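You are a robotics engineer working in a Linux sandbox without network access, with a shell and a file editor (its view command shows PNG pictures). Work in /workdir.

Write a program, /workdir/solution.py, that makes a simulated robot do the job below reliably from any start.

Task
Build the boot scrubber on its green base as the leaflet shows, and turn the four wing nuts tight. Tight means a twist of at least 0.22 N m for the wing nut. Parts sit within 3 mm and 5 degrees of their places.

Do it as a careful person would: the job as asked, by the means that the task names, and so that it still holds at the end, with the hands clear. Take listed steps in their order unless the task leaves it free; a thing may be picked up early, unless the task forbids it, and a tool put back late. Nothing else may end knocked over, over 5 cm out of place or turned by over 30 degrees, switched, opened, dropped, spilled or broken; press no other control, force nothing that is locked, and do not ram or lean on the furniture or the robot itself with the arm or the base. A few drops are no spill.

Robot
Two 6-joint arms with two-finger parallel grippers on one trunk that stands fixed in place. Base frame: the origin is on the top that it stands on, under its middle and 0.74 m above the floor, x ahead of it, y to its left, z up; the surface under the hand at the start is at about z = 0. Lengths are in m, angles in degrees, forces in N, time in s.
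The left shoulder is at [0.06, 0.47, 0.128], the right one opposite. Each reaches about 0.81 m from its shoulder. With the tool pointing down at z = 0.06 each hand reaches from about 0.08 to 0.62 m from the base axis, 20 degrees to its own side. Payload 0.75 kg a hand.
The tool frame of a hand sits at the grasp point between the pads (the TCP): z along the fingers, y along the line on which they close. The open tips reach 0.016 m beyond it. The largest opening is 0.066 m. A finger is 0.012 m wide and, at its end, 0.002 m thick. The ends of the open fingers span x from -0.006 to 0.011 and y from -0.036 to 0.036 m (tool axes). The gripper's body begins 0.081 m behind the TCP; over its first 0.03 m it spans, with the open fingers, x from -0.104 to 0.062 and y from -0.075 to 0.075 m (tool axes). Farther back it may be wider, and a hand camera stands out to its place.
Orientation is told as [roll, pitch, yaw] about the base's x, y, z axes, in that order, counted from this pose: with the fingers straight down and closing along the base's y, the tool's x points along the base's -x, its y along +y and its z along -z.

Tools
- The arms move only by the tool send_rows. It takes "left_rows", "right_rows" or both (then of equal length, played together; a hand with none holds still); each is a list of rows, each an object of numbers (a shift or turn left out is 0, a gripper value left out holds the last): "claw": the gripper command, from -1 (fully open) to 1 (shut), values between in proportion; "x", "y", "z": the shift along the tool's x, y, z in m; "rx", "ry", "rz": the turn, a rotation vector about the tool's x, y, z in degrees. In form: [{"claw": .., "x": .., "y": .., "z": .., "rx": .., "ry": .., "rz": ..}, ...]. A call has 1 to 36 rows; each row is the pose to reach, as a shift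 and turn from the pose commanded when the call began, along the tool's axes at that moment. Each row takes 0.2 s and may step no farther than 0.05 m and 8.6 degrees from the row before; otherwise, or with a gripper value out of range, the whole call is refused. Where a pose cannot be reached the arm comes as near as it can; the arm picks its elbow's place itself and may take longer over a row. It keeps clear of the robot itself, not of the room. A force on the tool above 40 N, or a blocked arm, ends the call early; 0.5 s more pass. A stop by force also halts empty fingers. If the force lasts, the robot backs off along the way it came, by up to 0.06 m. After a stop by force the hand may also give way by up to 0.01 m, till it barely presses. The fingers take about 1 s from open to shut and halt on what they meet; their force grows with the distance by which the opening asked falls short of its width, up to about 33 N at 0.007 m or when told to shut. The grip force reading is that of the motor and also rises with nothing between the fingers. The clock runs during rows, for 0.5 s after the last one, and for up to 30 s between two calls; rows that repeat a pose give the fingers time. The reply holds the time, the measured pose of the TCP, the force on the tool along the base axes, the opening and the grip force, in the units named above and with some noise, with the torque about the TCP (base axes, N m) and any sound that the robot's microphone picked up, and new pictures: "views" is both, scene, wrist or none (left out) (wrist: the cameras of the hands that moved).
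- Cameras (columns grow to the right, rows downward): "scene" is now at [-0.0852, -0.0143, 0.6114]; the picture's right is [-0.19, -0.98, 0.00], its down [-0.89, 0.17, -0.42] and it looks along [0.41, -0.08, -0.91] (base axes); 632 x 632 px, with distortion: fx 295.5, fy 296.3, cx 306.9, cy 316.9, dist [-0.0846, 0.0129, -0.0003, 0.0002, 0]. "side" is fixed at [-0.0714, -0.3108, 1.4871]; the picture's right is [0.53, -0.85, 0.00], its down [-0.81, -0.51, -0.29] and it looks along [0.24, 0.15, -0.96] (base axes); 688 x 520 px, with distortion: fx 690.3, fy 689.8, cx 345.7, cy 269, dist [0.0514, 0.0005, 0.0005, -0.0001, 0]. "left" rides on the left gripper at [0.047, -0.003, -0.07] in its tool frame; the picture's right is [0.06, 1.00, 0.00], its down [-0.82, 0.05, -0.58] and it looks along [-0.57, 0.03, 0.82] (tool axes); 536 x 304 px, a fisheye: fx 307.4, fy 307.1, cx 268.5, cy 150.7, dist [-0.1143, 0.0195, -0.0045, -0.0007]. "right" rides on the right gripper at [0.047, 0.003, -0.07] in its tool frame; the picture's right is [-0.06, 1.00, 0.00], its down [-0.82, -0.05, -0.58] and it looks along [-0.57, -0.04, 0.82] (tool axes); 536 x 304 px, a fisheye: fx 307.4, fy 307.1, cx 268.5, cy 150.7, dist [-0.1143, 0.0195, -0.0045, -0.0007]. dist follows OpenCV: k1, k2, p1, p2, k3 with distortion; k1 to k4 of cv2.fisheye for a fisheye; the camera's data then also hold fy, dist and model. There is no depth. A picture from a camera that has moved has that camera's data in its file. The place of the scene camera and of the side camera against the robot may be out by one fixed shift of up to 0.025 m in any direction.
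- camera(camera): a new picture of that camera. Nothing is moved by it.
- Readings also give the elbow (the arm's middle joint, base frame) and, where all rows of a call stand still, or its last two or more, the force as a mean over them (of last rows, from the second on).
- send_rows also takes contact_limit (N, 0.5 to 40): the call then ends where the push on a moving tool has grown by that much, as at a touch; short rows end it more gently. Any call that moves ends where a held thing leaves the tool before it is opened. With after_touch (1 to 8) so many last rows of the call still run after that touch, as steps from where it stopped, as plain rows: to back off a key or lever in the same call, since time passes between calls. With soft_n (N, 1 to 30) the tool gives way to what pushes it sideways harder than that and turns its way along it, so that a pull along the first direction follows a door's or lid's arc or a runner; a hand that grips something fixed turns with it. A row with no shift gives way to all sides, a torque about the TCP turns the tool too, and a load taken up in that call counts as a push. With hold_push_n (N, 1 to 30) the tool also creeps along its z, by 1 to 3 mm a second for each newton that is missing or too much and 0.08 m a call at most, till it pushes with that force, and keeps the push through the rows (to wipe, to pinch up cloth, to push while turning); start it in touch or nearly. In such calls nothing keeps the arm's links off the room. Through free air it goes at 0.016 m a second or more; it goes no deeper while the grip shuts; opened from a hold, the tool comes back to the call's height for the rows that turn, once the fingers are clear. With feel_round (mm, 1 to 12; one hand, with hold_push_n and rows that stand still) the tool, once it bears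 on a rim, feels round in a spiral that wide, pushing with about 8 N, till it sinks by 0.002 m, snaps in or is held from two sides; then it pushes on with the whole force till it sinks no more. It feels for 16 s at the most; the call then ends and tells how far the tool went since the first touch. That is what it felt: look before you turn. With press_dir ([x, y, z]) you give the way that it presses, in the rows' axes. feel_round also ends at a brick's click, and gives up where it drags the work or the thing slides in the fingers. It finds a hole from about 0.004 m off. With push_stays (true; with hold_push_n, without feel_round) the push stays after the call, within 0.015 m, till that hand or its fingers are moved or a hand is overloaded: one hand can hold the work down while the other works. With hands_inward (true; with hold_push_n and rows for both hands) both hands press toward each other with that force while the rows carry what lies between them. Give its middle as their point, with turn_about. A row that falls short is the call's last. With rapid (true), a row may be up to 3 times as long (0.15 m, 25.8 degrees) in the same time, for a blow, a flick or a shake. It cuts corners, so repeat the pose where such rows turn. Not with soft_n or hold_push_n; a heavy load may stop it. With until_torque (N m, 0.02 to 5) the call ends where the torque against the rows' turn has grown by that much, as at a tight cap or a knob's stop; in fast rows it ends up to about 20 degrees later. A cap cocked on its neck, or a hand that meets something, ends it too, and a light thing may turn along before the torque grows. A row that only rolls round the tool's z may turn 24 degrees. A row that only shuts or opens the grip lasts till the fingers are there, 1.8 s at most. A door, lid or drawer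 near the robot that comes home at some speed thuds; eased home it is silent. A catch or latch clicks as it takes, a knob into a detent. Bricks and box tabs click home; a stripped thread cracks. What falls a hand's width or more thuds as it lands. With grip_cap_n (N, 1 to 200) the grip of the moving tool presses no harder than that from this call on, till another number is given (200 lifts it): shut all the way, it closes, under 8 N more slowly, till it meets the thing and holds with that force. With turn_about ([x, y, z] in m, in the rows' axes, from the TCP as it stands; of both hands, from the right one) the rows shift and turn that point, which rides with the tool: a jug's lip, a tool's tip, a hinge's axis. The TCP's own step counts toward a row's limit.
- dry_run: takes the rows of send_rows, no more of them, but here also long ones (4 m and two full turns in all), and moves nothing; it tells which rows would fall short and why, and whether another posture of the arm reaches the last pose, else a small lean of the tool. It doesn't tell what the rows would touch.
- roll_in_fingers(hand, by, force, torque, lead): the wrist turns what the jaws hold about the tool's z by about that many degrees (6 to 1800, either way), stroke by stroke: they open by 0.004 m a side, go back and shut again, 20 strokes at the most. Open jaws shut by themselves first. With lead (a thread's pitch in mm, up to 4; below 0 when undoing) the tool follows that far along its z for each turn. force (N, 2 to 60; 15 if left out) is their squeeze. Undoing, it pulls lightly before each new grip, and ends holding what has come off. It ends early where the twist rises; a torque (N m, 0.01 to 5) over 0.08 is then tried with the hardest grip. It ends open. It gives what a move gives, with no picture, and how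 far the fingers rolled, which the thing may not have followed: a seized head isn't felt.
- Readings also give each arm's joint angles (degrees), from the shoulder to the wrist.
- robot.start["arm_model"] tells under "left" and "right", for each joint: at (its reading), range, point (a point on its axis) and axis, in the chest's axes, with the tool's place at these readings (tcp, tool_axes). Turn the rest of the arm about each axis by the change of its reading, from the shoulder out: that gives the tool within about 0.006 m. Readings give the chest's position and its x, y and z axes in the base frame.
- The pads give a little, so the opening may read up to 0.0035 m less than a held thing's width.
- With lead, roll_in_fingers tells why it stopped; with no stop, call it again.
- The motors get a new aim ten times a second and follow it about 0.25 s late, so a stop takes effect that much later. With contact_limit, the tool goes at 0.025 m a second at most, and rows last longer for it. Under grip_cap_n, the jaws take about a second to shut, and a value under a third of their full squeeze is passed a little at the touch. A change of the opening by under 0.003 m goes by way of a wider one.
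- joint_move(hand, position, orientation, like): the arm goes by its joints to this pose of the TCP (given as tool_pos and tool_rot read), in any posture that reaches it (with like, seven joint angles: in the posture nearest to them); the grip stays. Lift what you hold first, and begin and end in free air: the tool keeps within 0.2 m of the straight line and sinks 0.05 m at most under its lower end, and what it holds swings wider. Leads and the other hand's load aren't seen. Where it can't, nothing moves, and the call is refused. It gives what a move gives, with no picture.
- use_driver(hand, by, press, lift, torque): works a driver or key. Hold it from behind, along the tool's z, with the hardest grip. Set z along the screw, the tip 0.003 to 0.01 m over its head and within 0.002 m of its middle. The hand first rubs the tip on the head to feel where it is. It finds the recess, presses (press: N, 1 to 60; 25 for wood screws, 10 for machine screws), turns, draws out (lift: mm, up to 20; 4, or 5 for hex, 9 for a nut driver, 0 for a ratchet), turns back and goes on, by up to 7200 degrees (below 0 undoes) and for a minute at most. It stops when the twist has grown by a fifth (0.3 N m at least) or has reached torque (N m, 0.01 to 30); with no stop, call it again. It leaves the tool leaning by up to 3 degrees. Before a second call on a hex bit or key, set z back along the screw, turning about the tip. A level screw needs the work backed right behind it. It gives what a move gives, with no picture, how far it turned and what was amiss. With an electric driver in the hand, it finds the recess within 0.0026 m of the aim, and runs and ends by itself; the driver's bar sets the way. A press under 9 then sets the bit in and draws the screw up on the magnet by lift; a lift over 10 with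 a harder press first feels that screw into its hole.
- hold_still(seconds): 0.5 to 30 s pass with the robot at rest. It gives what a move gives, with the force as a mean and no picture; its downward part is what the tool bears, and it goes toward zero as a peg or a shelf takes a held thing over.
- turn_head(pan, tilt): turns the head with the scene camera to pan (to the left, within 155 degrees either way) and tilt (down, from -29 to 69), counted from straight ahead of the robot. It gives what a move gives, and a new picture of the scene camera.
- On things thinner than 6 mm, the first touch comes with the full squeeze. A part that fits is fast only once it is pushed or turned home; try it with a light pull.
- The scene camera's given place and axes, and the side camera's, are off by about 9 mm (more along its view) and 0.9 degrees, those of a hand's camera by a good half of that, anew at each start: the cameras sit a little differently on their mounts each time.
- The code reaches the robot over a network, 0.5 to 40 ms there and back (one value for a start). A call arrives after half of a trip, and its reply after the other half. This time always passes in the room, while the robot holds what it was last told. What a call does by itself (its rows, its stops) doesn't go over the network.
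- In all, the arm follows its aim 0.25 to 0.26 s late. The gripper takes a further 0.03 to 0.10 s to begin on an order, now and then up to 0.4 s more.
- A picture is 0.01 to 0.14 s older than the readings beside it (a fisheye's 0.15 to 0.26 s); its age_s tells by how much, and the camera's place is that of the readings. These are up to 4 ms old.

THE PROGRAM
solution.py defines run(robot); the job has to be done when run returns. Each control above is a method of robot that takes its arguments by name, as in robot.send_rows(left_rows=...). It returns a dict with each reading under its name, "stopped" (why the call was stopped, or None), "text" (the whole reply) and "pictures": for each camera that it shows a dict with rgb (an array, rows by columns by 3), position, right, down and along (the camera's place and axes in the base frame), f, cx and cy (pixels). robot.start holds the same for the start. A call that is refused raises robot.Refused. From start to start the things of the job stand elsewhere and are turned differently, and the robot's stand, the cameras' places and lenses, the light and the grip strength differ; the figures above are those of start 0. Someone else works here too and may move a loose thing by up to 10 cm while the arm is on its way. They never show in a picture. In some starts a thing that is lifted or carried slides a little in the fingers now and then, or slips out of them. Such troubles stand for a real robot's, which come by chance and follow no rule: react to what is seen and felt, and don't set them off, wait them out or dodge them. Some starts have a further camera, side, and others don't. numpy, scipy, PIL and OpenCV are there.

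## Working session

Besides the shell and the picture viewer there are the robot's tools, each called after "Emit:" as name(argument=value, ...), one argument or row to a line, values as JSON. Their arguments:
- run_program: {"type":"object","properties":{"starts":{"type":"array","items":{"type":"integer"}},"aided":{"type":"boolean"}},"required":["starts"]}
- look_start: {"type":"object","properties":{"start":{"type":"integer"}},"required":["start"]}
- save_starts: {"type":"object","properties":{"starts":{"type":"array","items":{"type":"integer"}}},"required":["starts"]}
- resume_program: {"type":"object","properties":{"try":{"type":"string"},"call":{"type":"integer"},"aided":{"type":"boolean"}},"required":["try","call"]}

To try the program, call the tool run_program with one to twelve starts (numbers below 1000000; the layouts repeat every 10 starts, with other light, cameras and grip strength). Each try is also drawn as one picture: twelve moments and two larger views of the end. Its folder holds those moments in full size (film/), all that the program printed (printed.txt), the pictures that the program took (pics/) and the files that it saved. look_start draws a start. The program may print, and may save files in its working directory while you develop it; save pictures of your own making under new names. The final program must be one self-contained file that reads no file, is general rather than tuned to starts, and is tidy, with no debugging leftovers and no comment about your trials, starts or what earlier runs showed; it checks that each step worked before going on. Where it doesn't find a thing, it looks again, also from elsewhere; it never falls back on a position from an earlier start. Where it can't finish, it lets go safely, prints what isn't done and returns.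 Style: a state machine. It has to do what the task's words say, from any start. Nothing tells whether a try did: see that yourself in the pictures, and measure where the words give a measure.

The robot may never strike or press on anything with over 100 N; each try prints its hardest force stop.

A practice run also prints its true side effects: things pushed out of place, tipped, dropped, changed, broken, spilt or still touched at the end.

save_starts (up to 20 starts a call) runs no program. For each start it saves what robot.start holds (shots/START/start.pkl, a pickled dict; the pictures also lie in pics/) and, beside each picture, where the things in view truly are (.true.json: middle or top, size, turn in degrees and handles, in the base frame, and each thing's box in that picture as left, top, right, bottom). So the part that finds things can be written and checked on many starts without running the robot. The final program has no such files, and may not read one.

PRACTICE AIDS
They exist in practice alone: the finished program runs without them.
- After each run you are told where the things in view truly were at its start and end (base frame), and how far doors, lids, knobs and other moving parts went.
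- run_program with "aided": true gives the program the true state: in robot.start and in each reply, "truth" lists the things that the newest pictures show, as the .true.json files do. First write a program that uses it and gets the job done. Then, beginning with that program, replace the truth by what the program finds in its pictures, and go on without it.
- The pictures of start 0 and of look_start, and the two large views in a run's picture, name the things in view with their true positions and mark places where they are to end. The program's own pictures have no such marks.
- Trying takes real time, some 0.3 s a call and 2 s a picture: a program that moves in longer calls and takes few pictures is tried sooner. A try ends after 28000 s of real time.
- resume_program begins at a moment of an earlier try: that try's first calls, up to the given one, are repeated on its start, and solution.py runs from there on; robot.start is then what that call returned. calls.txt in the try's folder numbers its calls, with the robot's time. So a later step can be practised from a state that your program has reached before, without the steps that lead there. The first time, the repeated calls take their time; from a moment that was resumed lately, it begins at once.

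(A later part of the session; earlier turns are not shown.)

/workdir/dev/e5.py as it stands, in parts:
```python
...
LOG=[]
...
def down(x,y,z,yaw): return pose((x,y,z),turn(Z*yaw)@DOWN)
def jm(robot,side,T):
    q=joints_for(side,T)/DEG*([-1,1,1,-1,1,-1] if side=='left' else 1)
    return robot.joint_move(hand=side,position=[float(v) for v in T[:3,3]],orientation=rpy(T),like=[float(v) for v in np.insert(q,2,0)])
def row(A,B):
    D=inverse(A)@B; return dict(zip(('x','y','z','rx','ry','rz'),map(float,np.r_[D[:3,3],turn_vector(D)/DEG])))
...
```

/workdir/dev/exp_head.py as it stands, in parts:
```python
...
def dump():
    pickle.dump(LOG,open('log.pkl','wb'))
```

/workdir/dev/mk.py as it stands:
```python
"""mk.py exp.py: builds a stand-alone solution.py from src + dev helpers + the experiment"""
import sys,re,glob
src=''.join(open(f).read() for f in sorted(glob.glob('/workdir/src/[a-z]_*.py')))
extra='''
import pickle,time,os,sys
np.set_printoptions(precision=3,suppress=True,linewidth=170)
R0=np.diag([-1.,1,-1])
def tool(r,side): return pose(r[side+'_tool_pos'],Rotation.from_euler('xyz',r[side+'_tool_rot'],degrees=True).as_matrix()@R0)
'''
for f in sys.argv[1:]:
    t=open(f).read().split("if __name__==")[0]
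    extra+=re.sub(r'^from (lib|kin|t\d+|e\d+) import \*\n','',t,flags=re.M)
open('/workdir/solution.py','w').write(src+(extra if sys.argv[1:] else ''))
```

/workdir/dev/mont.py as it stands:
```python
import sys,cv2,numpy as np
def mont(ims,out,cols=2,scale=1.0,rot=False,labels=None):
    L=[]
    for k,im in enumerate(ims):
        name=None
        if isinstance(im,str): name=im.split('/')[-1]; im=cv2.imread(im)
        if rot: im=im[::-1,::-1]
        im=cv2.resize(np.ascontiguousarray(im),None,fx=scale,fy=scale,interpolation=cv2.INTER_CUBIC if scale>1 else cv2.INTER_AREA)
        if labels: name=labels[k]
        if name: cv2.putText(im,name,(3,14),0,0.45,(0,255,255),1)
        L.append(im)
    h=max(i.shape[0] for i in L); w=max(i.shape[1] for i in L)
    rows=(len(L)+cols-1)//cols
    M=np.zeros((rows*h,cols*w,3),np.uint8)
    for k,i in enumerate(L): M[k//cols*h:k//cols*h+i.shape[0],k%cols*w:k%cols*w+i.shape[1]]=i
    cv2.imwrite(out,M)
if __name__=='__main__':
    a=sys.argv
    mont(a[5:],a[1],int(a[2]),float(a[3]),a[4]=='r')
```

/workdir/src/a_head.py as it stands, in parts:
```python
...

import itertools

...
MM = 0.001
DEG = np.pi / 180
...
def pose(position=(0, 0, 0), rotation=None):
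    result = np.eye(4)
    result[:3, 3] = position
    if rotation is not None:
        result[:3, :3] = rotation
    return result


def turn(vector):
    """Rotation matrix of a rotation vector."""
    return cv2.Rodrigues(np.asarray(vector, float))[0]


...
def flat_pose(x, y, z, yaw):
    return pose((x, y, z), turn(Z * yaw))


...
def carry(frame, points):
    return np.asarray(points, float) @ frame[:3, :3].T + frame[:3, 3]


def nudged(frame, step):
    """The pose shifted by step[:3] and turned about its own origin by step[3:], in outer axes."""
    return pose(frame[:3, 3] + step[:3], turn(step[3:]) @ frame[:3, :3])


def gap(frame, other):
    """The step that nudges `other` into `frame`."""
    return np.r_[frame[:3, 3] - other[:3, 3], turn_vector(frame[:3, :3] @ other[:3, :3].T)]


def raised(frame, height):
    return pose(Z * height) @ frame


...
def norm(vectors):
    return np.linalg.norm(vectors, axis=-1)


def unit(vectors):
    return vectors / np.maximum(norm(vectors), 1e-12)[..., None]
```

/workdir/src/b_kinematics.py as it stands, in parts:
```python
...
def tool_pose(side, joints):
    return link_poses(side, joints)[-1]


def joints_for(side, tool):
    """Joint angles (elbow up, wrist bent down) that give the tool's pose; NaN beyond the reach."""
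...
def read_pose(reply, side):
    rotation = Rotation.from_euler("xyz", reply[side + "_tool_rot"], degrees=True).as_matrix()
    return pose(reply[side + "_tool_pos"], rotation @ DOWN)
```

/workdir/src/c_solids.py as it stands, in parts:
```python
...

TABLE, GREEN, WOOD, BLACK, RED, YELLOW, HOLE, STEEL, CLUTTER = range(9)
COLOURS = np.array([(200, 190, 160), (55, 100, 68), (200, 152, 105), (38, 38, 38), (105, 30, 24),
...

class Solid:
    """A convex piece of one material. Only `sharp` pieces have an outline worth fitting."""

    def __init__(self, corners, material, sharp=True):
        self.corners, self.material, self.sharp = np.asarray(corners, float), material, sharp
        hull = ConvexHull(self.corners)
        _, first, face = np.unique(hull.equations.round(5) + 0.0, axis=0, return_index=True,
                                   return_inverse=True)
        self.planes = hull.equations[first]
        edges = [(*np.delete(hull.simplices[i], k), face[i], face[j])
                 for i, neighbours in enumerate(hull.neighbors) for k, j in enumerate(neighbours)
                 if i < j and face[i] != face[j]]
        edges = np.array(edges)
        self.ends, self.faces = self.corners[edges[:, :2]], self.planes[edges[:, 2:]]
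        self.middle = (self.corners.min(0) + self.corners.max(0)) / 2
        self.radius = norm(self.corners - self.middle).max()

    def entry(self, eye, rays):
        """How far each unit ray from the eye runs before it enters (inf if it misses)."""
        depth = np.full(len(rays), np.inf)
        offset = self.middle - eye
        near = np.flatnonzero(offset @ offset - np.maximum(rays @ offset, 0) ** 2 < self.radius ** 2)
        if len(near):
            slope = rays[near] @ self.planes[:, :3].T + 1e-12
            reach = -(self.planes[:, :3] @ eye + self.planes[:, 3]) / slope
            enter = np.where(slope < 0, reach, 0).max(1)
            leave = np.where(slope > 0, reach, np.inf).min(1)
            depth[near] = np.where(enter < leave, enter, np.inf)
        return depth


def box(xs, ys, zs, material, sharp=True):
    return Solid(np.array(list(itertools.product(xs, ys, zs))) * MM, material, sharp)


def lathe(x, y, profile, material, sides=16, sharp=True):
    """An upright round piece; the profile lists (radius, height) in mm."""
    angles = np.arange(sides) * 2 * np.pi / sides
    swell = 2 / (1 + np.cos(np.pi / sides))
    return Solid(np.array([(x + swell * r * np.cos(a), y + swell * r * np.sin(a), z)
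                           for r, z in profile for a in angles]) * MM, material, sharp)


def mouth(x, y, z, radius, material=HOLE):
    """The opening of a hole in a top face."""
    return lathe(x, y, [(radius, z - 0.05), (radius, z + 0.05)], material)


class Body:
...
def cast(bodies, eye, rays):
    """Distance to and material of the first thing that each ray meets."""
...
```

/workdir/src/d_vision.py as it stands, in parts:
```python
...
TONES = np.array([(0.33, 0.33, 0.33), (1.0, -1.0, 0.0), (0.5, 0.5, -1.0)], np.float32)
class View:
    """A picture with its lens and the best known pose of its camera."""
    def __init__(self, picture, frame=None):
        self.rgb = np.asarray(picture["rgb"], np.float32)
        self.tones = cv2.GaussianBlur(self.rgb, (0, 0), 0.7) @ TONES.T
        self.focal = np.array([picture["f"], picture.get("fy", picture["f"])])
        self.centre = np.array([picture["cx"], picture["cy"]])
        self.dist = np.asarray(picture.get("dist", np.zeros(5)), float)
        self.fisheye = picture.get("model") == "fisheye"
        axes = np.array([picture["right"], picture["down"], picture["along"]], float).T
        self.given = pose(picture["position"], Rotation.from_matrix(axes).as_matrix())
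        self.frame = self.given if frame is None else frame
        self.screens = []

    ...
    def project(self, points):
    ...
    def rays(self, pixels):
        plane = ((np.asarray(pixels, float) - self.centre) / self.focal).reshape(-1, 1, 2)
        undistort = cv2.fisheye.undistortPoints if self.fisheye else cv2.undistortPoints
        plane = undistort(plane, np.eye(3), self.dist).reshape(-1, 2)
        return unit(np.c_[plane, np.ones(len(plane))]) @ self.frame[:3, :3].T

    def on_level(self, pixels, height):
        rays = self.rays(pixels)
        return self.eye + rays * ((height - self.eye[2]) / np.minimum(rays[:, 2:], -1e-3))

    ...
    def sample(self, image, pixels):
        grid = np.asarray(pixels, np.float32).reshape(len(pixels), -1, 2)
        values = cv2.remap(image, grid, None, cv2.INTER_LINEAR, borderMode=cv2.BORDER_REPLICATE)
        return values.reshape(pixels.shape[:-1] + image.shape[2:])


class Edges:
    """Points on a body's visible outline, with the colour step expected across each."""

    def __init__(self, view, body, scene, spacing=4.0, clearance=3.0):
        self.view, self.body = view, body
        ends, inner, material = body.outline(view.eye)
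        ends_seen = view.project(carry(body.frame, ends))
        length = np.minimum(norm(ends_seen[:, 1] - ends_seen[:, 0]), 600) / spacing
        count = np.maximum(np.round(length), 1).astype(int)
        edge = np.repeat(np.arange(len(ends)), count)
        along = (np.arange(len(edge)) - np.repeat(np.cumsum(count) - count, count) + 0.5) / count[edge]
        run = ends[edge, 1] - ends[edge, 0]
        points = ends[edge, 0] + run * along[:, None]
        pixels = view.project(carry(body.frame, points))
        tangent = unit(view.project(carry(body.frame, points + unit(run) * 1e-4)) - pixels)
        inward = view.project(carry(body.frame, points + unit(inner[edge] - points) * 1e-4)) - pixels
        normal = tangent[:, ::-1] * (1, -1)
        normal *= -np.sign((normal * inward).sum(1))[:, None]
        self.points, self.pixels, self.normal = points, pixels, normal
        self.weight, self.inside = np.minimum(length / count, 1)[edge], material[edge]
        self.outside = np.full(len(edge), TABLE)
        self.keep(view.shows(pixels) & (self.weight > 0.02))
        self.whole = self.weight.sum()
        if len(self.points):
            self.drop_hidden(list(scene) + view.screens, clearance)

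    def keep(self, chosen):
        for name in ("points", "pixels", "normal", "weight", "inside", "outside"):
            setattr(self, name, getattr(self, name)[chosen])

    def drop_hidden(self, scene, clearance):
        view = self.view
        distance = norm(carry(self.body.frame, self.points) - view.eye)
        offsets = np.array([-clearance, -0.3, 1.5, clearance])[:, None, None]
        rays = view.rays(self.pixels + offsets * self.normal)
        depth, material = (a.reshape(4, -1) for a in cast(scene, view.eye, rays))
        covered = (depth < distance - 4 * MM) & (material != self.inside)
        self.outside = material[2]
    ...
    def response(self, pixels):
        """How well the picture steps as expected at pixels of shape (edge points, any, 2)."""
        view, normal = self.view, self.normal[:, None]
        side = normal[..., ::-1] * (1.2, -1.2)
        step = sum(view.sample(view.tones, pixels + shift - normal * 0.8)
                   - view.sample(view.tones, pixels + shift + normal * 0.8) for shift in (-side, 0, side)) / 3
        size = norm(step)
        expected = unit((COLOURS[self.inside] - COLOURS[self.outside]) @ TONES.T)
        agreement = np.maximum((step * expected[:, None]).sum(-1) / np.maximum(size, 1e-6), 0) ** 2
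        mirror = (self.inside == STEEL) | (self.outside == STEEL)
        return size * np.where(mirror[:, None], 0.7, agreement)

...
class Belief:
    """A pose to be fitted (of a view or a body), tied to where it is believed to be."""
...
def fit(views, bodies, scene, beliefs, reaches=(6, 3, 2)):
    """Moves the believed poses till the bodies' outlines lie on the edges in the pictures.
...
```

View /workdir/v/m.png

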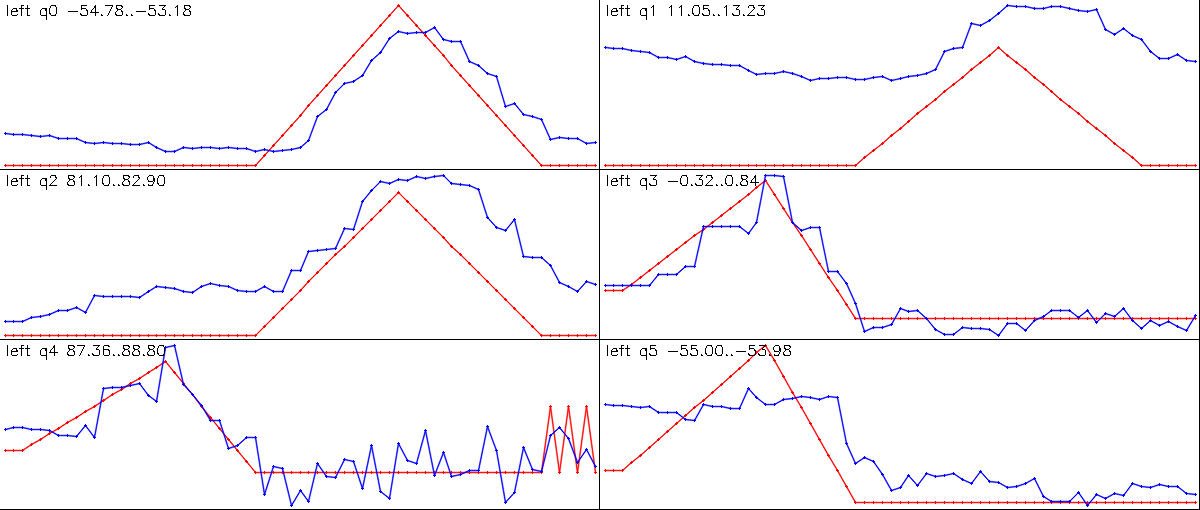

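```bash
cd /workdir
python3 - <<'EOF'
import re
p='/workdir/src/c_solids.py'; s=open(p).read()
a=s.index('TABLE, GREEN'); b=s.index('class Solid')
s=s[:a]+'''TABLE, GREEN, WOOD, BLACK, RED, YELLOW, HOLE, CLUTTER, STEEL, BLADE, RIDGE = range(11)
COLOURS = np.array([(200, 190, 160), (55, 100, 68), (200, 152, 105), (38, 38, 38), (105, 30, 24),
                    (165, 125, 30), (12, 9, 6), (0, 0, 0)] + [(150, 160, 160)] * 3, np.float32)


'''+s[b:]
s=s.replace('''def mouth(''','''def plate(outline, ys, material, sharp=True):
    """A piece with the same (x, z) outline between two y, in mm."""
    return Solid(np.array([(x, y, z) for x, z in outline for y in ys]) * MM, material, sharp)


def mouth(''')
open(p,'w').write(s)
p='/workdir/src/d_vision.py'; s=open(p).read()
s=s.replace("(self.inside == STEEL) | (self.outside == STEEL)","(self.inside >= STEEL) | (self.outside >= STEEL)")
open(p,'w').write(s)
EOF
cat > src/e_parts.py <<'EOF'
# ---------------------------------------------------------------- the kit and the hands (mm)

SIGNS = (-1, 1)
STUDS = [(68 * a, 112 * b) for a in SIGNS for b in SIGNS]
STUD_TOP, PIN_TOP = 121, 20
BASE = ([box((-94.7, 94.7), (-134.6, 134.6), (0, 6), GREEN)]
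        + [lathe(x, y, [(10.4, 6), (10.4, 22)], GREEN) for x, y in STUDS]
        + [lathe(x, y, [(3.75, 22), (3.75, STUD_TOP - 0.8), (3, STUD_TOP)], STEEL) for x, y in STUDS]
        + [lathe(68 * a, y, [(2.5, 6), (2.5, PIN_TOP - 2), (1, PIN_TOP)], STEEL, 12)
           for a in SIGNS for y in (-69, -23, 23, 69)])


def sole_brush(colour):
    return [box((-85, 85), (-14, 14), (0, 16), WOOD), box((-46, 46), (-11, 11), (16, 45), colour, False),
            *(mouth(68 * a, 0, 16, 3.3) for a in SIGNS)]


SCRAPER_BAR = [box((-128, 128), (-13, 13), (0, 3), STEEL), box((-95, 95), (10, 13), (3, 31.9), BLADE),
               box((-95, 95), (10, 13), (31.9, 32), RIDGE), *(mouth(112 * a, 0, 3, 4.4, RIDGE) for a in SIGNS)]
SIDE_BRUSH = [box((-85, 85), (-17, 17), (0, 40), WOOD), box((-50, 50), (17, 46), (4, 36), YELLOW, False),
              *(mouth(68 * a, 0, 40, 4.4) for a in SIGNS)]
COVER_STRIP = [box((-85, 85), (-14, 14), (0, 8), GREEN), *(mouth(68 * a, 0, 8, 4.4) for a in SIGNS)]
SPACER_TUBE = [lathe(0, 0, [(10.9, 0), (10.9, 35)], BLACK, 24), mouth(0, 0, 35, 4.5)]
WING = np.array([(8, 1.5), (19.5, 13), (19.5, 17), (17, 19), (14.5, 18), (8, 9.5)])
WING_NUT = [lathe(0, 0, [(9, 0), (8, 8.9)], STEEL), mouth(0, 0, 9, 8, RIDGE), mouth(0, 0, 9.1, 4.1),
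            *(plate(WING * (a, 1), (-1.8, 1.8), BLADE) for a in SIGNS)]
PALM = [box((-20, 20), (-75, 75), (-110, -81), CLUTTER, False), box((-38, 32), (-30, 30), (-225, -95), CLUTTER, False),
        box((-104, -38), (-22, 22), (-140, -98), CLUTTER, False), box((20, 62), (-12, 12), (-92, -72), CLUTTER, False)]


def finger(side, sections, material):
    """The finger on the given side of a shut hand, from (z, x span, y span) sections."""
    return Solid(np.array([(x, side * y, z) for z, xs, ys in sections for x in xs for y in ys]) * MM,
                 material, material != CLUTTER)


FINGER_TIP = [(16, (-1.4, 8.6), (0, 1.6)), (-25, (-16.3, 16.7), (4.1, 19.5))]
FINGER_ROOT = [(-25, (-17, 17.5), (4, 20)), (-58, (-28, 28), (2, 28)), (-81, (-22, 22), (0, 40))]
FINGER_TIPS = {side: [finger(side, FINGER_TIP, BLACK)] for side in SIGNS}
FINGERS = {side: [finger(side, FINGER_TIP, CLUTTER), finger(side, FINGER_ROOT, CLUTTER)] for side in SIGNS}


def finger_bodies(tool, opening, shapes=FINGERS):
    return [Body(shapes[side], tool @ pose(side * opening / 2 * Y)) for side in SIGNS]


EOF
cd dev; cat > t15.py <<'EOF'
from lib import *
def body_of(t,flip=0):
    c=np.array(t['centre']); y=t['yaw']*DEG; n=t['name']; z=t['foot_top_z'][0]
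    if 'sole' in n: return Body(sole_brush(RED if 'red' in n else BLACK),flat_pose(c[0],c[1],z,y+np.pi/2))
    if 'strip' in n: return Body(COVER_STRIP,flat_pose(c[0],c[1],z,y+np.pi/2))
    if 'side' in n: return Body(SIDE_BRUSH,flat_pose(c[0],c[1],z,y-np.pi/2)@pose((0,-0.0145,0)))
    return Body({'scraper bar':SCRAPER_BAR,'spacer tube':SPACER_TUBE,'wing nut':WING_NUT}[n],flat_pose(c[0],c[1],z,y+flip*np.pi))
def feats(rgb,table):
    l=np.log((rgb+12)/(table+12)); return np.stack([l.mean(-1),l[...,0]-l[...,1],l[...,1]-l[...,2]],-1)
if __name__=='__main__':
    D={m:[] for m in range(11)}; ims=[]
    for f in sorted(glob.glob('../runs/00[56]_start2*/log.pkl')):
        L=pickle.load(open(f,'rb')); truth=L[0][2]['truth']
        bodies=[body_of(t,1) for t in truth]
        for r in [l[2] for l in L if l[0]=='scene'][:2]:
            v=View(r['pictures']['scene'])
            sc=0
            for b in bodies:
                e=Edges(v,b,bodies)
                if len(e.points):
                    st=np.arange(-20,21,1.); sh=np.array(list(itertools.product(st,st))); sc=sc+e.weight@np.minimum(e.response(e.pixels[:,None]+sh),20)
            a,b=v.rays([v.centre,v.centre+sh[sc.argmax()]]); v.frame=nudged(v.frame,np.r_[0,0,0,np.cross(b,a)])
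            fit([v],bodies,bodies,[Belief(v,0.02,2*DEG)],(6,4,3,2))
            print(f[-10:-8],gap(v.frame,v.given)*[1e3,1e3,1e3,57.3,57.3,57.3],v.focal,v.rgb.shape)
            h,w=v.rgb.shape[:2]; px=np.mgrid[:h,:w][::-1].reshape(2,-1).T.astype(float); P=v.on_level(px,0)
            on=(P[:,0]>0.1)&(P[:,0]<0.48)&(abs(P[:,1])<0.36)
            table=np.median(v.rgb.reshape(-1,3)[on],0); F=feats(v.rgb,table)
            _,M=cast(bodies,v.eye,v.rays(px)); M=M.reshape(h,w)
            for m in range(11):
                k=cv2.erode((M==m).astype(np.uint8),np.ones((2,2)))>0
                if m==0: k&=on.reshape(h,w)&(F[...,1]>-.3)
                D[m].append(F[k][::1 if m else 20])
        ims.append(np.clip(128+F[140:480][...,[2,0,1]]*[-500,0,-500],0,255).astype(np.uint8))
    for m in D:
        d=np.concatenate(D[m])
        if len(d): print(m,len(d),*np.percentile(d,[2,16,50,84,98],axis=0).T.round(2))
    mont([ims[i] for i in (0,2,3,4,6,8)],'../v/m.png',2,1.2)
EOF
python3 t15.py
```

```text
20 [  6.954 -19.311   0.039  -0.389  -0.801  -0.594] [348.3 349.3] (632, 632, 3)
20 [  1.362 -14.87    2.102  -0.787  -0.224  -0.583] [348.3 349.3] (632, 632, 3)
21 [4.522 3.707 7.129 0.599 0.811 0.2  ] [332.3 333.2] (632, 632, 3)
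21 [0.94  9.179 8.445 1.027 0.227 0.165] [332.3 333.2] (632, 632, 3)
22 [18.278 12.615 -5.262  0.883 -0.146 -0.263] [318.8 319.7] (632, 632, 3)
22 [21.562  9.655 -4.802  0.525 -0.562 -0.313] [318.8 319.7] (632, 632, 3)
23 [-7.662  8.58   2.232  0.165 -0.719 -0.201] [368.3 369.3] (632, 632, 3)
23 [-10.133   7.908   3.439  -0.284  -0.683  -0.161] [368.3 369.3] (632, 632, 3)
24 [ -4.522 -16.064   6.111   0.051  -0.093   0.813] [295.  295.8] (632, 632, 3)
24 [ -5.102 -14.11    7.5     0.093  -0.098   0.795] [295.  295.8] (632, 632, 3)
25 [ -0.346 -12.404 -10.733  -0.28   -0.517  -0.666] [366.4 367.4] (632, 632, 3)
25 [ -0.544 -15.195  -9.901  -0.45   -0.262  -0.667] [366.4 367.4] (632, 632, 3)
26 [-4.928 12.698  6.     0.124  0.4    1.082] [381.3 382.4] (632, 632, 3)
26 [-3.684 15.287  7.484  0.43   0.291  1.094] [381.3 382.4] (632, 632, 3)
27 [ -6.646 -23.232  -2.184  -0.398   0.552  -0.194] [371.7 372.7] (632, 632, 3)
27 [-10.31  -18.102  -0.79    0.236   0.619  -0.065] [371.7 372.7] (632, 632, 3)
28 [ -1.293  -4.57  -20.987  -0.111  -0.933   0.382] [341.4 342.4] (632, 632, 3)
28 [ -1.369   4.757 -18.973  -0.455  -0.49    0.377] [341.4 342.4] (632, 632, 3)
29 [-28.114  -9.902   0.402  -0.976   0.292  -0.443] [282.1 282.9] (632, 632, 3)
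29 [-25.446  -5.309   2.834  -0.297   0.937  -0.388] [282.1 282.9] (632, 632, 3)
0 38878 [-0.58 -0.1   0.1   0.19  0.29] [-0.12 -0.05 -0.03 -0.    0.02] [-0.07 -0.04 -0.01  0.    0.03]
1 40742 [-1.15 -0.8  -0.7  -0.59 -0.5 ] [-0.52 -0.49 -0.45 -0.36 -0.18] [0.   0.04 0.07 0.1  0.14]
2 112266 [-0.84 -0.58 -0.2  -0.04  0.08] [0.07 0.11 0.14 0.18 0.22] [0.06 0.12 0.16 0.2  0.24]
3 32376 [-2.24 -1.98 -1.55 -0.99 -0.48] [-0.13 -0.07 -0.02  0.11  0.22] [-0.17 -0.12 -0.05  0.07  0.22]
4 22728 [-1.76 -1.53 -1.28 -0.92 -0.5 ] [0.14 0.35 0.73 0.87 1.01] [-0.08 -0.02  0.04  0.12  0.23]
5 25047 [-1.36 -0.94 -0.66 -0.43 -0.17] [0.02 0.12 0.17 0.21 0.3 ] [0.07 0.38 0.62 0.77 1.23]
6 1595 [-2.15 -1.67 -1.24 -0.81 -0.4 ] [-0.67 -0.41 -0.03  0.31  0.45] [-0.17 -0.09  0.21  0.46  0.76]
8 10842 [-0.64 -0.44 -0.34 -0.19 -0.04] [-0.47 -0.34 -0.16 -0.08 -0.03] [-0.17 -0.14 -0.11 -0.06 -0.02]
9 17925 [-0.52 -0.42 -0.32 -0.18 -0.02] [-0.21 -0.1  -0.07 -0.03 -0.01] [-0.16 -0.12 -0.04 -0.01  0.  ]
10 331 [-0.65 -0.31 -0.16 -0.01  0.16] [-0.27 -0.2  -0.14 -0.09 -0.02] [-0.14 -0.11 -0.09 -0.06 -0.04]
```

View /workdir/v/m.png

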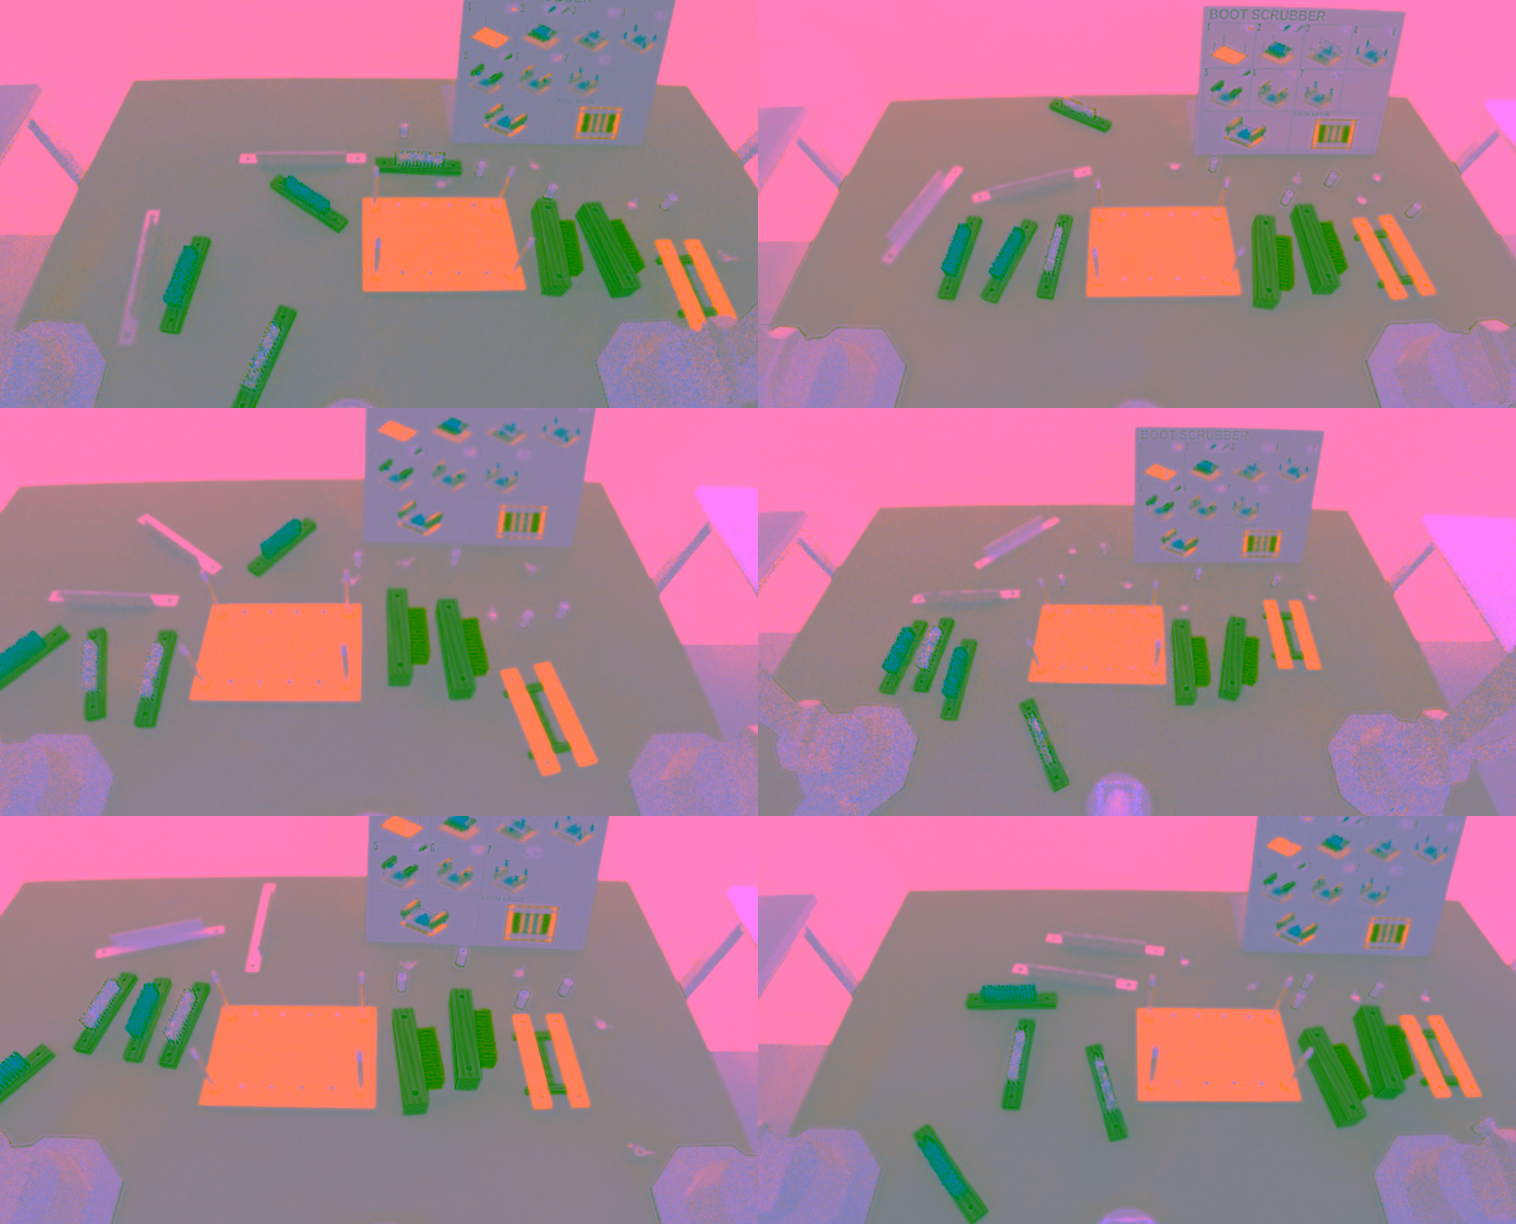

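```bash
cd /workdir/dev; cat > e6.py <<'EOF'
from e5 import *
def run(robot):
    t=time.time(); rng=np.random.default_rng(3)
    q={}
    for side,s in (('left',1),('right',-1)):
        T=down(0.3,0.13*s,0.2,0) if s>0 else down(0.36,-0.05,0.16,0)
        r=jm(robot,side,T); q[side]=joints_for(side,T)
    for mode in ('plain','slow','roll3','roll8','up','rapid'):
      for k in range(22):
        rows={}
        for side in q:
            d=rng.uniform(.1,.3,6)*DEG*np.array([1,1,-1,1,1,1])*(-1 if mode in('slow','roll8','rapid') else 1)
            A=tool_pose(side,q[side]); q[side]=q[side]+d; B=tool_pose(side,q[side])
            if mode=='plain': R=[B]
            if mode=='slow': R=[tool_pose(side,q[side]-d*f) for f in (.75,.5,.25,0)]
            if mode=='roll3': R=[B@pose(rotation=turn(Z*3*DEG)),B]
            if mode=='roll8': R=[B@pose(rotation=turn(Z*7*DEG)),B]
            if mode=='up': R=[raised(B,.012),B]
            if mode=='rapid': R=[B]
            rows[side+'_rows']=[row(A,T) for T in R+[B]]
        r=robot.send_rows(**rows,**({'rapid':True} if mode=='rapid' else {})); LOG.append((mode,dict(q),r))
    pickle.dump(LOG,open('log.pkl','wb')); print('real',time.time()-t)
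EOF
python3 mk.py e5.py e6.py
```

```text
(no output)
```

Emit:
run_program(
  starts=[21],
  aided=true,
)

```text
start 21: the program ran to its end; ended at 152 s after 134 calls; force stops 0; side effects: none; picture: runs/010_start21/film.png
truly, at the start (base frame, m): black sole brush middle [0.148, 0.286, 0.023], turned 95.0 degrees; red sole brush middle [0.165, 0.352, 0.023], turned -83.0 degrees; red sole brush middle [0.53, 0.387, 0.023], turned -26.0 degrees; black sole brush middle [0.3, 0.488, 0.023], turned 154.0 degrees; scraper bar middle [0.394, 0.448, 0.016], turned -92.0 degrees; yellow side brush middle [0.211, -0.095, 0.02], turned -83.0 degrees; cover strip middle [0.281, -0.276, 0.018], turned -94.0 degrees; scraper bar middle [0.446, 0.361, 0.016], turned -90.0 degrees; yellow side brush middle [0.178, -0.195, 0.02], turned -87.0 degrees; cover strip middle [0.277, -0.334, 0.018], turned -94.0 degrees; spacer tube middle [0.53, 0.131, 0.018], turned -151.0 degrees; spacer tube middle [0.393, -0.042, 0.018], turned 160.0 degrees; spacer tube middle [0.444, -0.161, 0.018], turned -4.0 degrees; spacer tube middle [0.433, -0.435, 0.018], turned 7.0 degrees; wing nut middle [0.405, 0.2, 0.01], turned 149.0 degrees; wing nut middle [0.442, 0.072, 0.01], turned -124.0 degrees
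truly, at the end (base frame, m): black sole brush middle [0.148, 0.286, 0.023], turned 95.0 degrees; red sole brush middle [0.165, 0.352, 0.023], turned -83.0 degrees; red sole brush middle [0.53, 0.387, 0.023], turned -26.0 degrees; black sole brush middle [0.3, 0.488, 0.023], turned 154.0 degrees; scraper bar middle [0.394, 0.448, 0.016], turned -92.0 degrees; yellow side brush middle [0.211, -0.095, 0.02], turned -83.0 degrees; cover strip middle [0.281, -0.276, 0.018], turned -94.0 degrees; scraper bar middle [0.446, 0.361, 0.016], turned -90.0 degrees; yellow side brush middle [0.178, -0.195, 0.02], turned -87.0 degrees; cover strip middle [0.277, -0.334, 0.018], turned -94.0 degrees; spacer tube middle [0.53, 0.131, 0.018], turned -151.0 degrees; spacer tube middle [0.393, -0.042, 0.018], turned 160.0 degrees; spacer tube middle [0.444, -0.161, 0.018], turned -4.0 degrees; spacer tube middle [0.433, -0.435, 0.018], turned 7.0 degrees; wing nut middle [0.405, 0.2, 0.01], turned 149.0 degrees; wing nut middle [0.442, 0.072, 0.01], turned -124.0 degrees
real 108.87677550315857
```

```bash
cd /workdir/dev; cat > t14.py <<'EOF'
from t13 import *
np.set_printoptions(formatter={'float':lambda x:'%5.2f'%x})
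L=pickle.load(open(sorted(glob.glob('../runs/*/log.pkl'))[-1],'rb'))
for side in ('left','right'):
  for m in range(6):
    LL=L[22*m+7:22*m+22]
    C=np.array([l[1][side] for l in LL])/DEG; Q=np.array([joints_for(side,read_pose(l[2],side)) for l in LL])/DEG
    G=np.array([gap(read_pose(l[2],side),tool_pose(side,l[1][side])) for l in LL])*[1e3,1e3,1e3,57.3,57.3,57.3]
    print(side[0],'%6s'%LL[0][0],'mean',(C-Q).mean(0),'sd',(C-Q).std(0),'cart sd',G.std(0),'%.2f'%np.diff([l[2]['time_s'] for l in LL]).mean())
EOF
python3 t14.py
```

```text
l  plain mean [ 0.29 -0.34 -0.96  0.19  0.08  0.17] sd [ 0.12  0.13  0.17  0.16  0.19  0.13] cart sd [ 0.47  0.51  0.36  0.19  0.13  0.09] 0.94
l   slow mean [-0.25 -1.63 -0.17 -0.20 -0.09 -0.11] sd [ 0.07  0.10  0.10  0.12  0.14  0.10] cart sd [ 0.25  0.35  0.40  0.15  0.12  0.09] 1.55
l  roll3 mean [ 0.33 -0.40 -0.97  0.09  0.07 -0.21] sd [ 0.06  0.10  0.13  0.11  0.12  0.16] cart sd [ 0.46  0.48  0.39  0.14  0.10  0.14] 1.14
l  roll8 mean [-0.21 -1.54 -0.33 -0.05  0.07 -0.20] sd [ 0.06  0.10  0.12  0.08  0.12  0.18] cart sd [ 0.37  0.44  0.36  0.07  0.11  0.16] 1.14
l     up mean [ 0.17 -0.38 -0.15  0.23 -0.08  0.08] sd [ 0.07  0.12  0.14  0.08  0.12  0.11] cart sd [ 0.52  0.37  0.80  0.11  0.10  0.12] 1.14
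l  rapid mean [-0.28 -1.63 -0.20 -0.13 -0.06 -0.12] sd [ 0.10  0.14  0.17  0.10  0.14  0.10] cart sd [ 0.71  0.64  0.53  0.12  0.09  0.08] 0.94
r  plain mean [ 0.23 -0.42 -0.95  0.18  0.20  0.33] sd [ 0.07  0.21  0.31  0.14  0.27  0.13] cart sd [ 0.61  0.44  0.94  0.23  0.21  0.14] 0.94
r   slow mean [-0.25 -2.21  0.10 -0.13 -0.31 -0.16] sd [ 0.04  0.13  0.13  0.12  0.15  0.12] cart sd [ 0.40  0.35  0.77  0.15  0.16  0.10] 1.55
r  roll3 mean [ 0.22 -0.67 -0.73  0.02  0.06 -0.37] sd [ 0.07  0.10  0.16  0.10  0.23  0.15] cart sd [ 0.73  0.57  0.49  0.18  0.14  0.13] 1.14
r  roll8 mean [-0.26 -1.99 -0.22 -0.05 -0.07 -0.35] sd [ 0.05  0.06  0.12  0.08  0.16  0.11] cart sd [ 0.48  0.39  0.39  0.14  0.10  0.11] 1.14
r     up mean [ 0.15 -0.51 -0.46  0.19  0.17  0.04] sd [ 0.06  0.16  0.33  0.11  0.21  0.08] cart sd [ 0.43  0.47  1.63  0.16  0.15  0.07] 1.14
r  rapid mean [-0.30 -2.02 -0.34 -0.10  0.03 -0.26] sd [ 0.06  0.12  0.23  0.09  0.20  0.10] cart sd [ 0.56  0.47  0.41  0.15  0.11  0.12] 0.94
```

```bash
cd /workdir
python3 - <<'EOF'
p='/workdir/src/c_solids.py'; s=open(p).read()
s=s.replace("TABLE, GREEN, WOOD, BLACK, RED, YELLOW, HOLE, CLUTTER, STEEL, BLADE, RIDGE = range(11)","TABLE, GREEN, WOOD, BLACK, RED, YELLOW, HOLE, CLUTTER, PAPER, STEEL, BLADE, RIDGE = range(12)")
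s=s.replace("(12, 9, 6), (0, 0, 0)] + [(150, 160, 160)] * 3, np.float32)","(12, 9, 6), (0, 0, 0), (215, 205, 190)] + [(150, 160, 160)] * 3, np.float32)")
s=s.replace('''    def entry(self''','''    def distance(self, points):
        """A lower bound of each point's distance from the piece; below zero inside it."""
        return (points @ self.planes[:, :3].T + self.planes[:, 3]).max(-1)

    def edge_points(self, spacing):
        counts = np.ceil(norm(self.ends[:, 1] - self.ends[:, 0]) / spacing).astype(int) + 1
        return np.concatenate([np.linspace(a, b, count) for (a, b), count in zip(self.ends, counts)])

    def face_points(self, spacing):
        """Points spread evenly over the faces, and the faces' normals there."""
        steps = np.arange(-self.radius, self.radius, spacing / 2)[1::2]
        steps = steps - steps.mean()
        grid = np.stack(np.meshgrid(steps, steps), -1).reshape(-1, 2)
        points, normals = [], []
        for *normal, offset in self.planes:
            normal = np.array(normal)
            across = unit(np.cross(normal, X if abs(normal[0]) < 0.9 else Y))
            foot = self.middle - normal * (self.middle @ normal + offset)
            spread = foot + grid @ np.array([across, np.cross(normal, across)])
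            points.append(spread[self.distance(spread) < 1e-5])
            normals.append(np.tile(normal, (len(points[-1]), 1)))
        return np.concatenate(points), np.concatenate(normals)

    def entry(self''')
s=s.replace('''        self.radius = norm(self.corners - self.middle).max()
''','''        self.radius = norm(self.corners - self.middle).max()
        self.wire = self.edge_points(max(self.radius / 4, 15 * MM))
''')
open(p,'w').write(s)

p='/workdir/src/d_vision.py'; s=open(p).read()
s=s.replace('''        self.rgb = np.asarray(picture["rgb"], np.float32)
        self.tones = cv2.GaussianBlur(self.rgb, (0, 0), 0.7) @ TONES.T
''','''        self.rgb = np.asarray(picture["rgb"], np.uint8)
        self.tones = cv2.transform(cv2.GaussianBlur(self.rgb.astype(np.float32), (0, 0), 0.7), TONES)
''')
s=s.replace('''        return values.reshape(pixels.shape[:-1] + image.shape[2:])
''','''        return values.reshape(pixels.shape[:-1] + image.shape[2:])

    def silhouette(self, bodies, grow=0):
        mask = np.zeros(self.rgb.shape[:2], np.uint8)
        for body in bodies:
            for solid in body.solids:
                points = carry(body.frame, solid.wire)
                points = points[unit(points - self.eye) @ self.frame[:3, 2] > 0.3]
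                if len(points) > 2:
                    cv2.fillConvexPoly(mask, cv2.convexHull(self.project(points).round().astype(np.int32)), 1)
        return cv2.dilate(mask, np.ones((2 * grow + 1, 2 * grow + 1), np.uint8)) > 0

    @functools.cached_property
    def labels(self):
        """Each pixel's material, judged by its colour against that of the table around it."""
        logs = np.log(cv2.GaussianBlur(self.rgb.astype(np.float32), (0, 0), 0.8) + 12)
        tint = cv2.transform(logs, np.array([(1 / 3, 1 / 3, 1 / 3), (1, -1, 0), (0, 1, -1)], np.float32))
        small = cv2.resize(tint, None, fx=0.25, fy=0.25, interpolation=cv2.INTER_AREA)
        pale = small[(small[..., 0] > 4.4) & (abs(small[..., 1] - 0.05) < 0.14) & (abs(small[..., 2] - 0.16) < 0.13)]
        table = np.broadcast_to(commonest(pale) if len(pale) else (5.2, 0.05, 0.16), small.shape)
        for _ in range(3):
            plain = (abs(small - table) < (0.5, 0.045, 0.028)).all(-1).astype(np.float32)[..., None]
            weight = cv2.GaussianBlur(plain, (0, 0), 10)[..., None]
            table = (cv2.GaussianBlur(small * plain, (0, 0), 10) + 1e-3 * table) / (weight + 1e-3)
        light, reddish, yellowish = np.moveaxis(tint - cv2.resize(table, tint.shape[1::-1]), -1, 0)
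        rules = ((RED, (reddish > 0.33) & (yellowish < 0.3)),
                 (YELLOW, (yellowish > 0.33) & (reddish > -0.05)),
                 (GREEN, (reddish < -0.24) & (yellowish > -0.02)),
                 (BLACK, light < -1.05),
                 (WOOD, (reddish > 0.065) & (yellowish > 0.065)),
                 (STEEL, (yellowish < -0.04) & (reddish + yellowish < -0.11)),
                 (PAPER, yellowish < -0.035),
                 (TABLE, (abs(reddish + 0.03) < 0.1) & (yellowish < 0.065)))
        return np.select([rule for _, rule in rules], [name for name, _ in rules], CLUTTER).astype(np.uint8)


def commonest(tints):
    """The middle of the densest cluster of hues."""
    counts, *bins = np.histogram2d(tints[:, 1], tints[:, 2], 50, ((-0.15, 0.35),) * 2)
    peak = np.unravel_index(ndimage.gaussian_filter(counts, 1.5).argmax(), counts.shape)
    distance = norm(tints[:, 1:] - (bins[0][peak[0]], bins[1][peak[1]]))
    return np.median(tints[distance <= distance.min() + 0.03], 0)
''')
open(p,'w').write(s)
p='/workdir/src/a_head.py'; s=open(p).read()
s=s.replace("import itertools","import functools\nimport itertools")
open(p,'w').write(s)
EOF
cd dev; cat >> lib.py <<'EOF'
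PAL=np.array([(200,200,200),(0,160,0),(60,140,220),(0,0,0),(0,0,255),(0,255,255),(80,80,80),(255,0,255),(255,255,255),(255,120,0),(255,120,0),(255,120,0)],np.uint8)
EOF
cat > t16.py <<'EOF'
from t15 import *
ims=[];ims2=[]
for f in sorted(glob.glob('../runs/00[56]_start2*/log.pkl')):
    L=pickle.load(open(f,'rb'))
    v=View([l[2] for l in L if l[0]=='scene'][1]['pictures']['scene']); t=time.time(); ims.append(PAL[v.labels][120:470]); t=time.time()-t
    P=[l for l in L if l[0]=='part']
    for n in ('scraper bar','wing nut'):
        for l in [l for l in P if l[3]['name']==n][:1]: ims2.append(PAL[View(l[2]['pictures'][l[1]]).labels])
print(t); mont(ims[:9],'../v/m.png',3,0.85); mont(ims2,'../v/m2.png',4,0.7)
EOF
python3 t16.py
```

```text
0.027933359146118164
```

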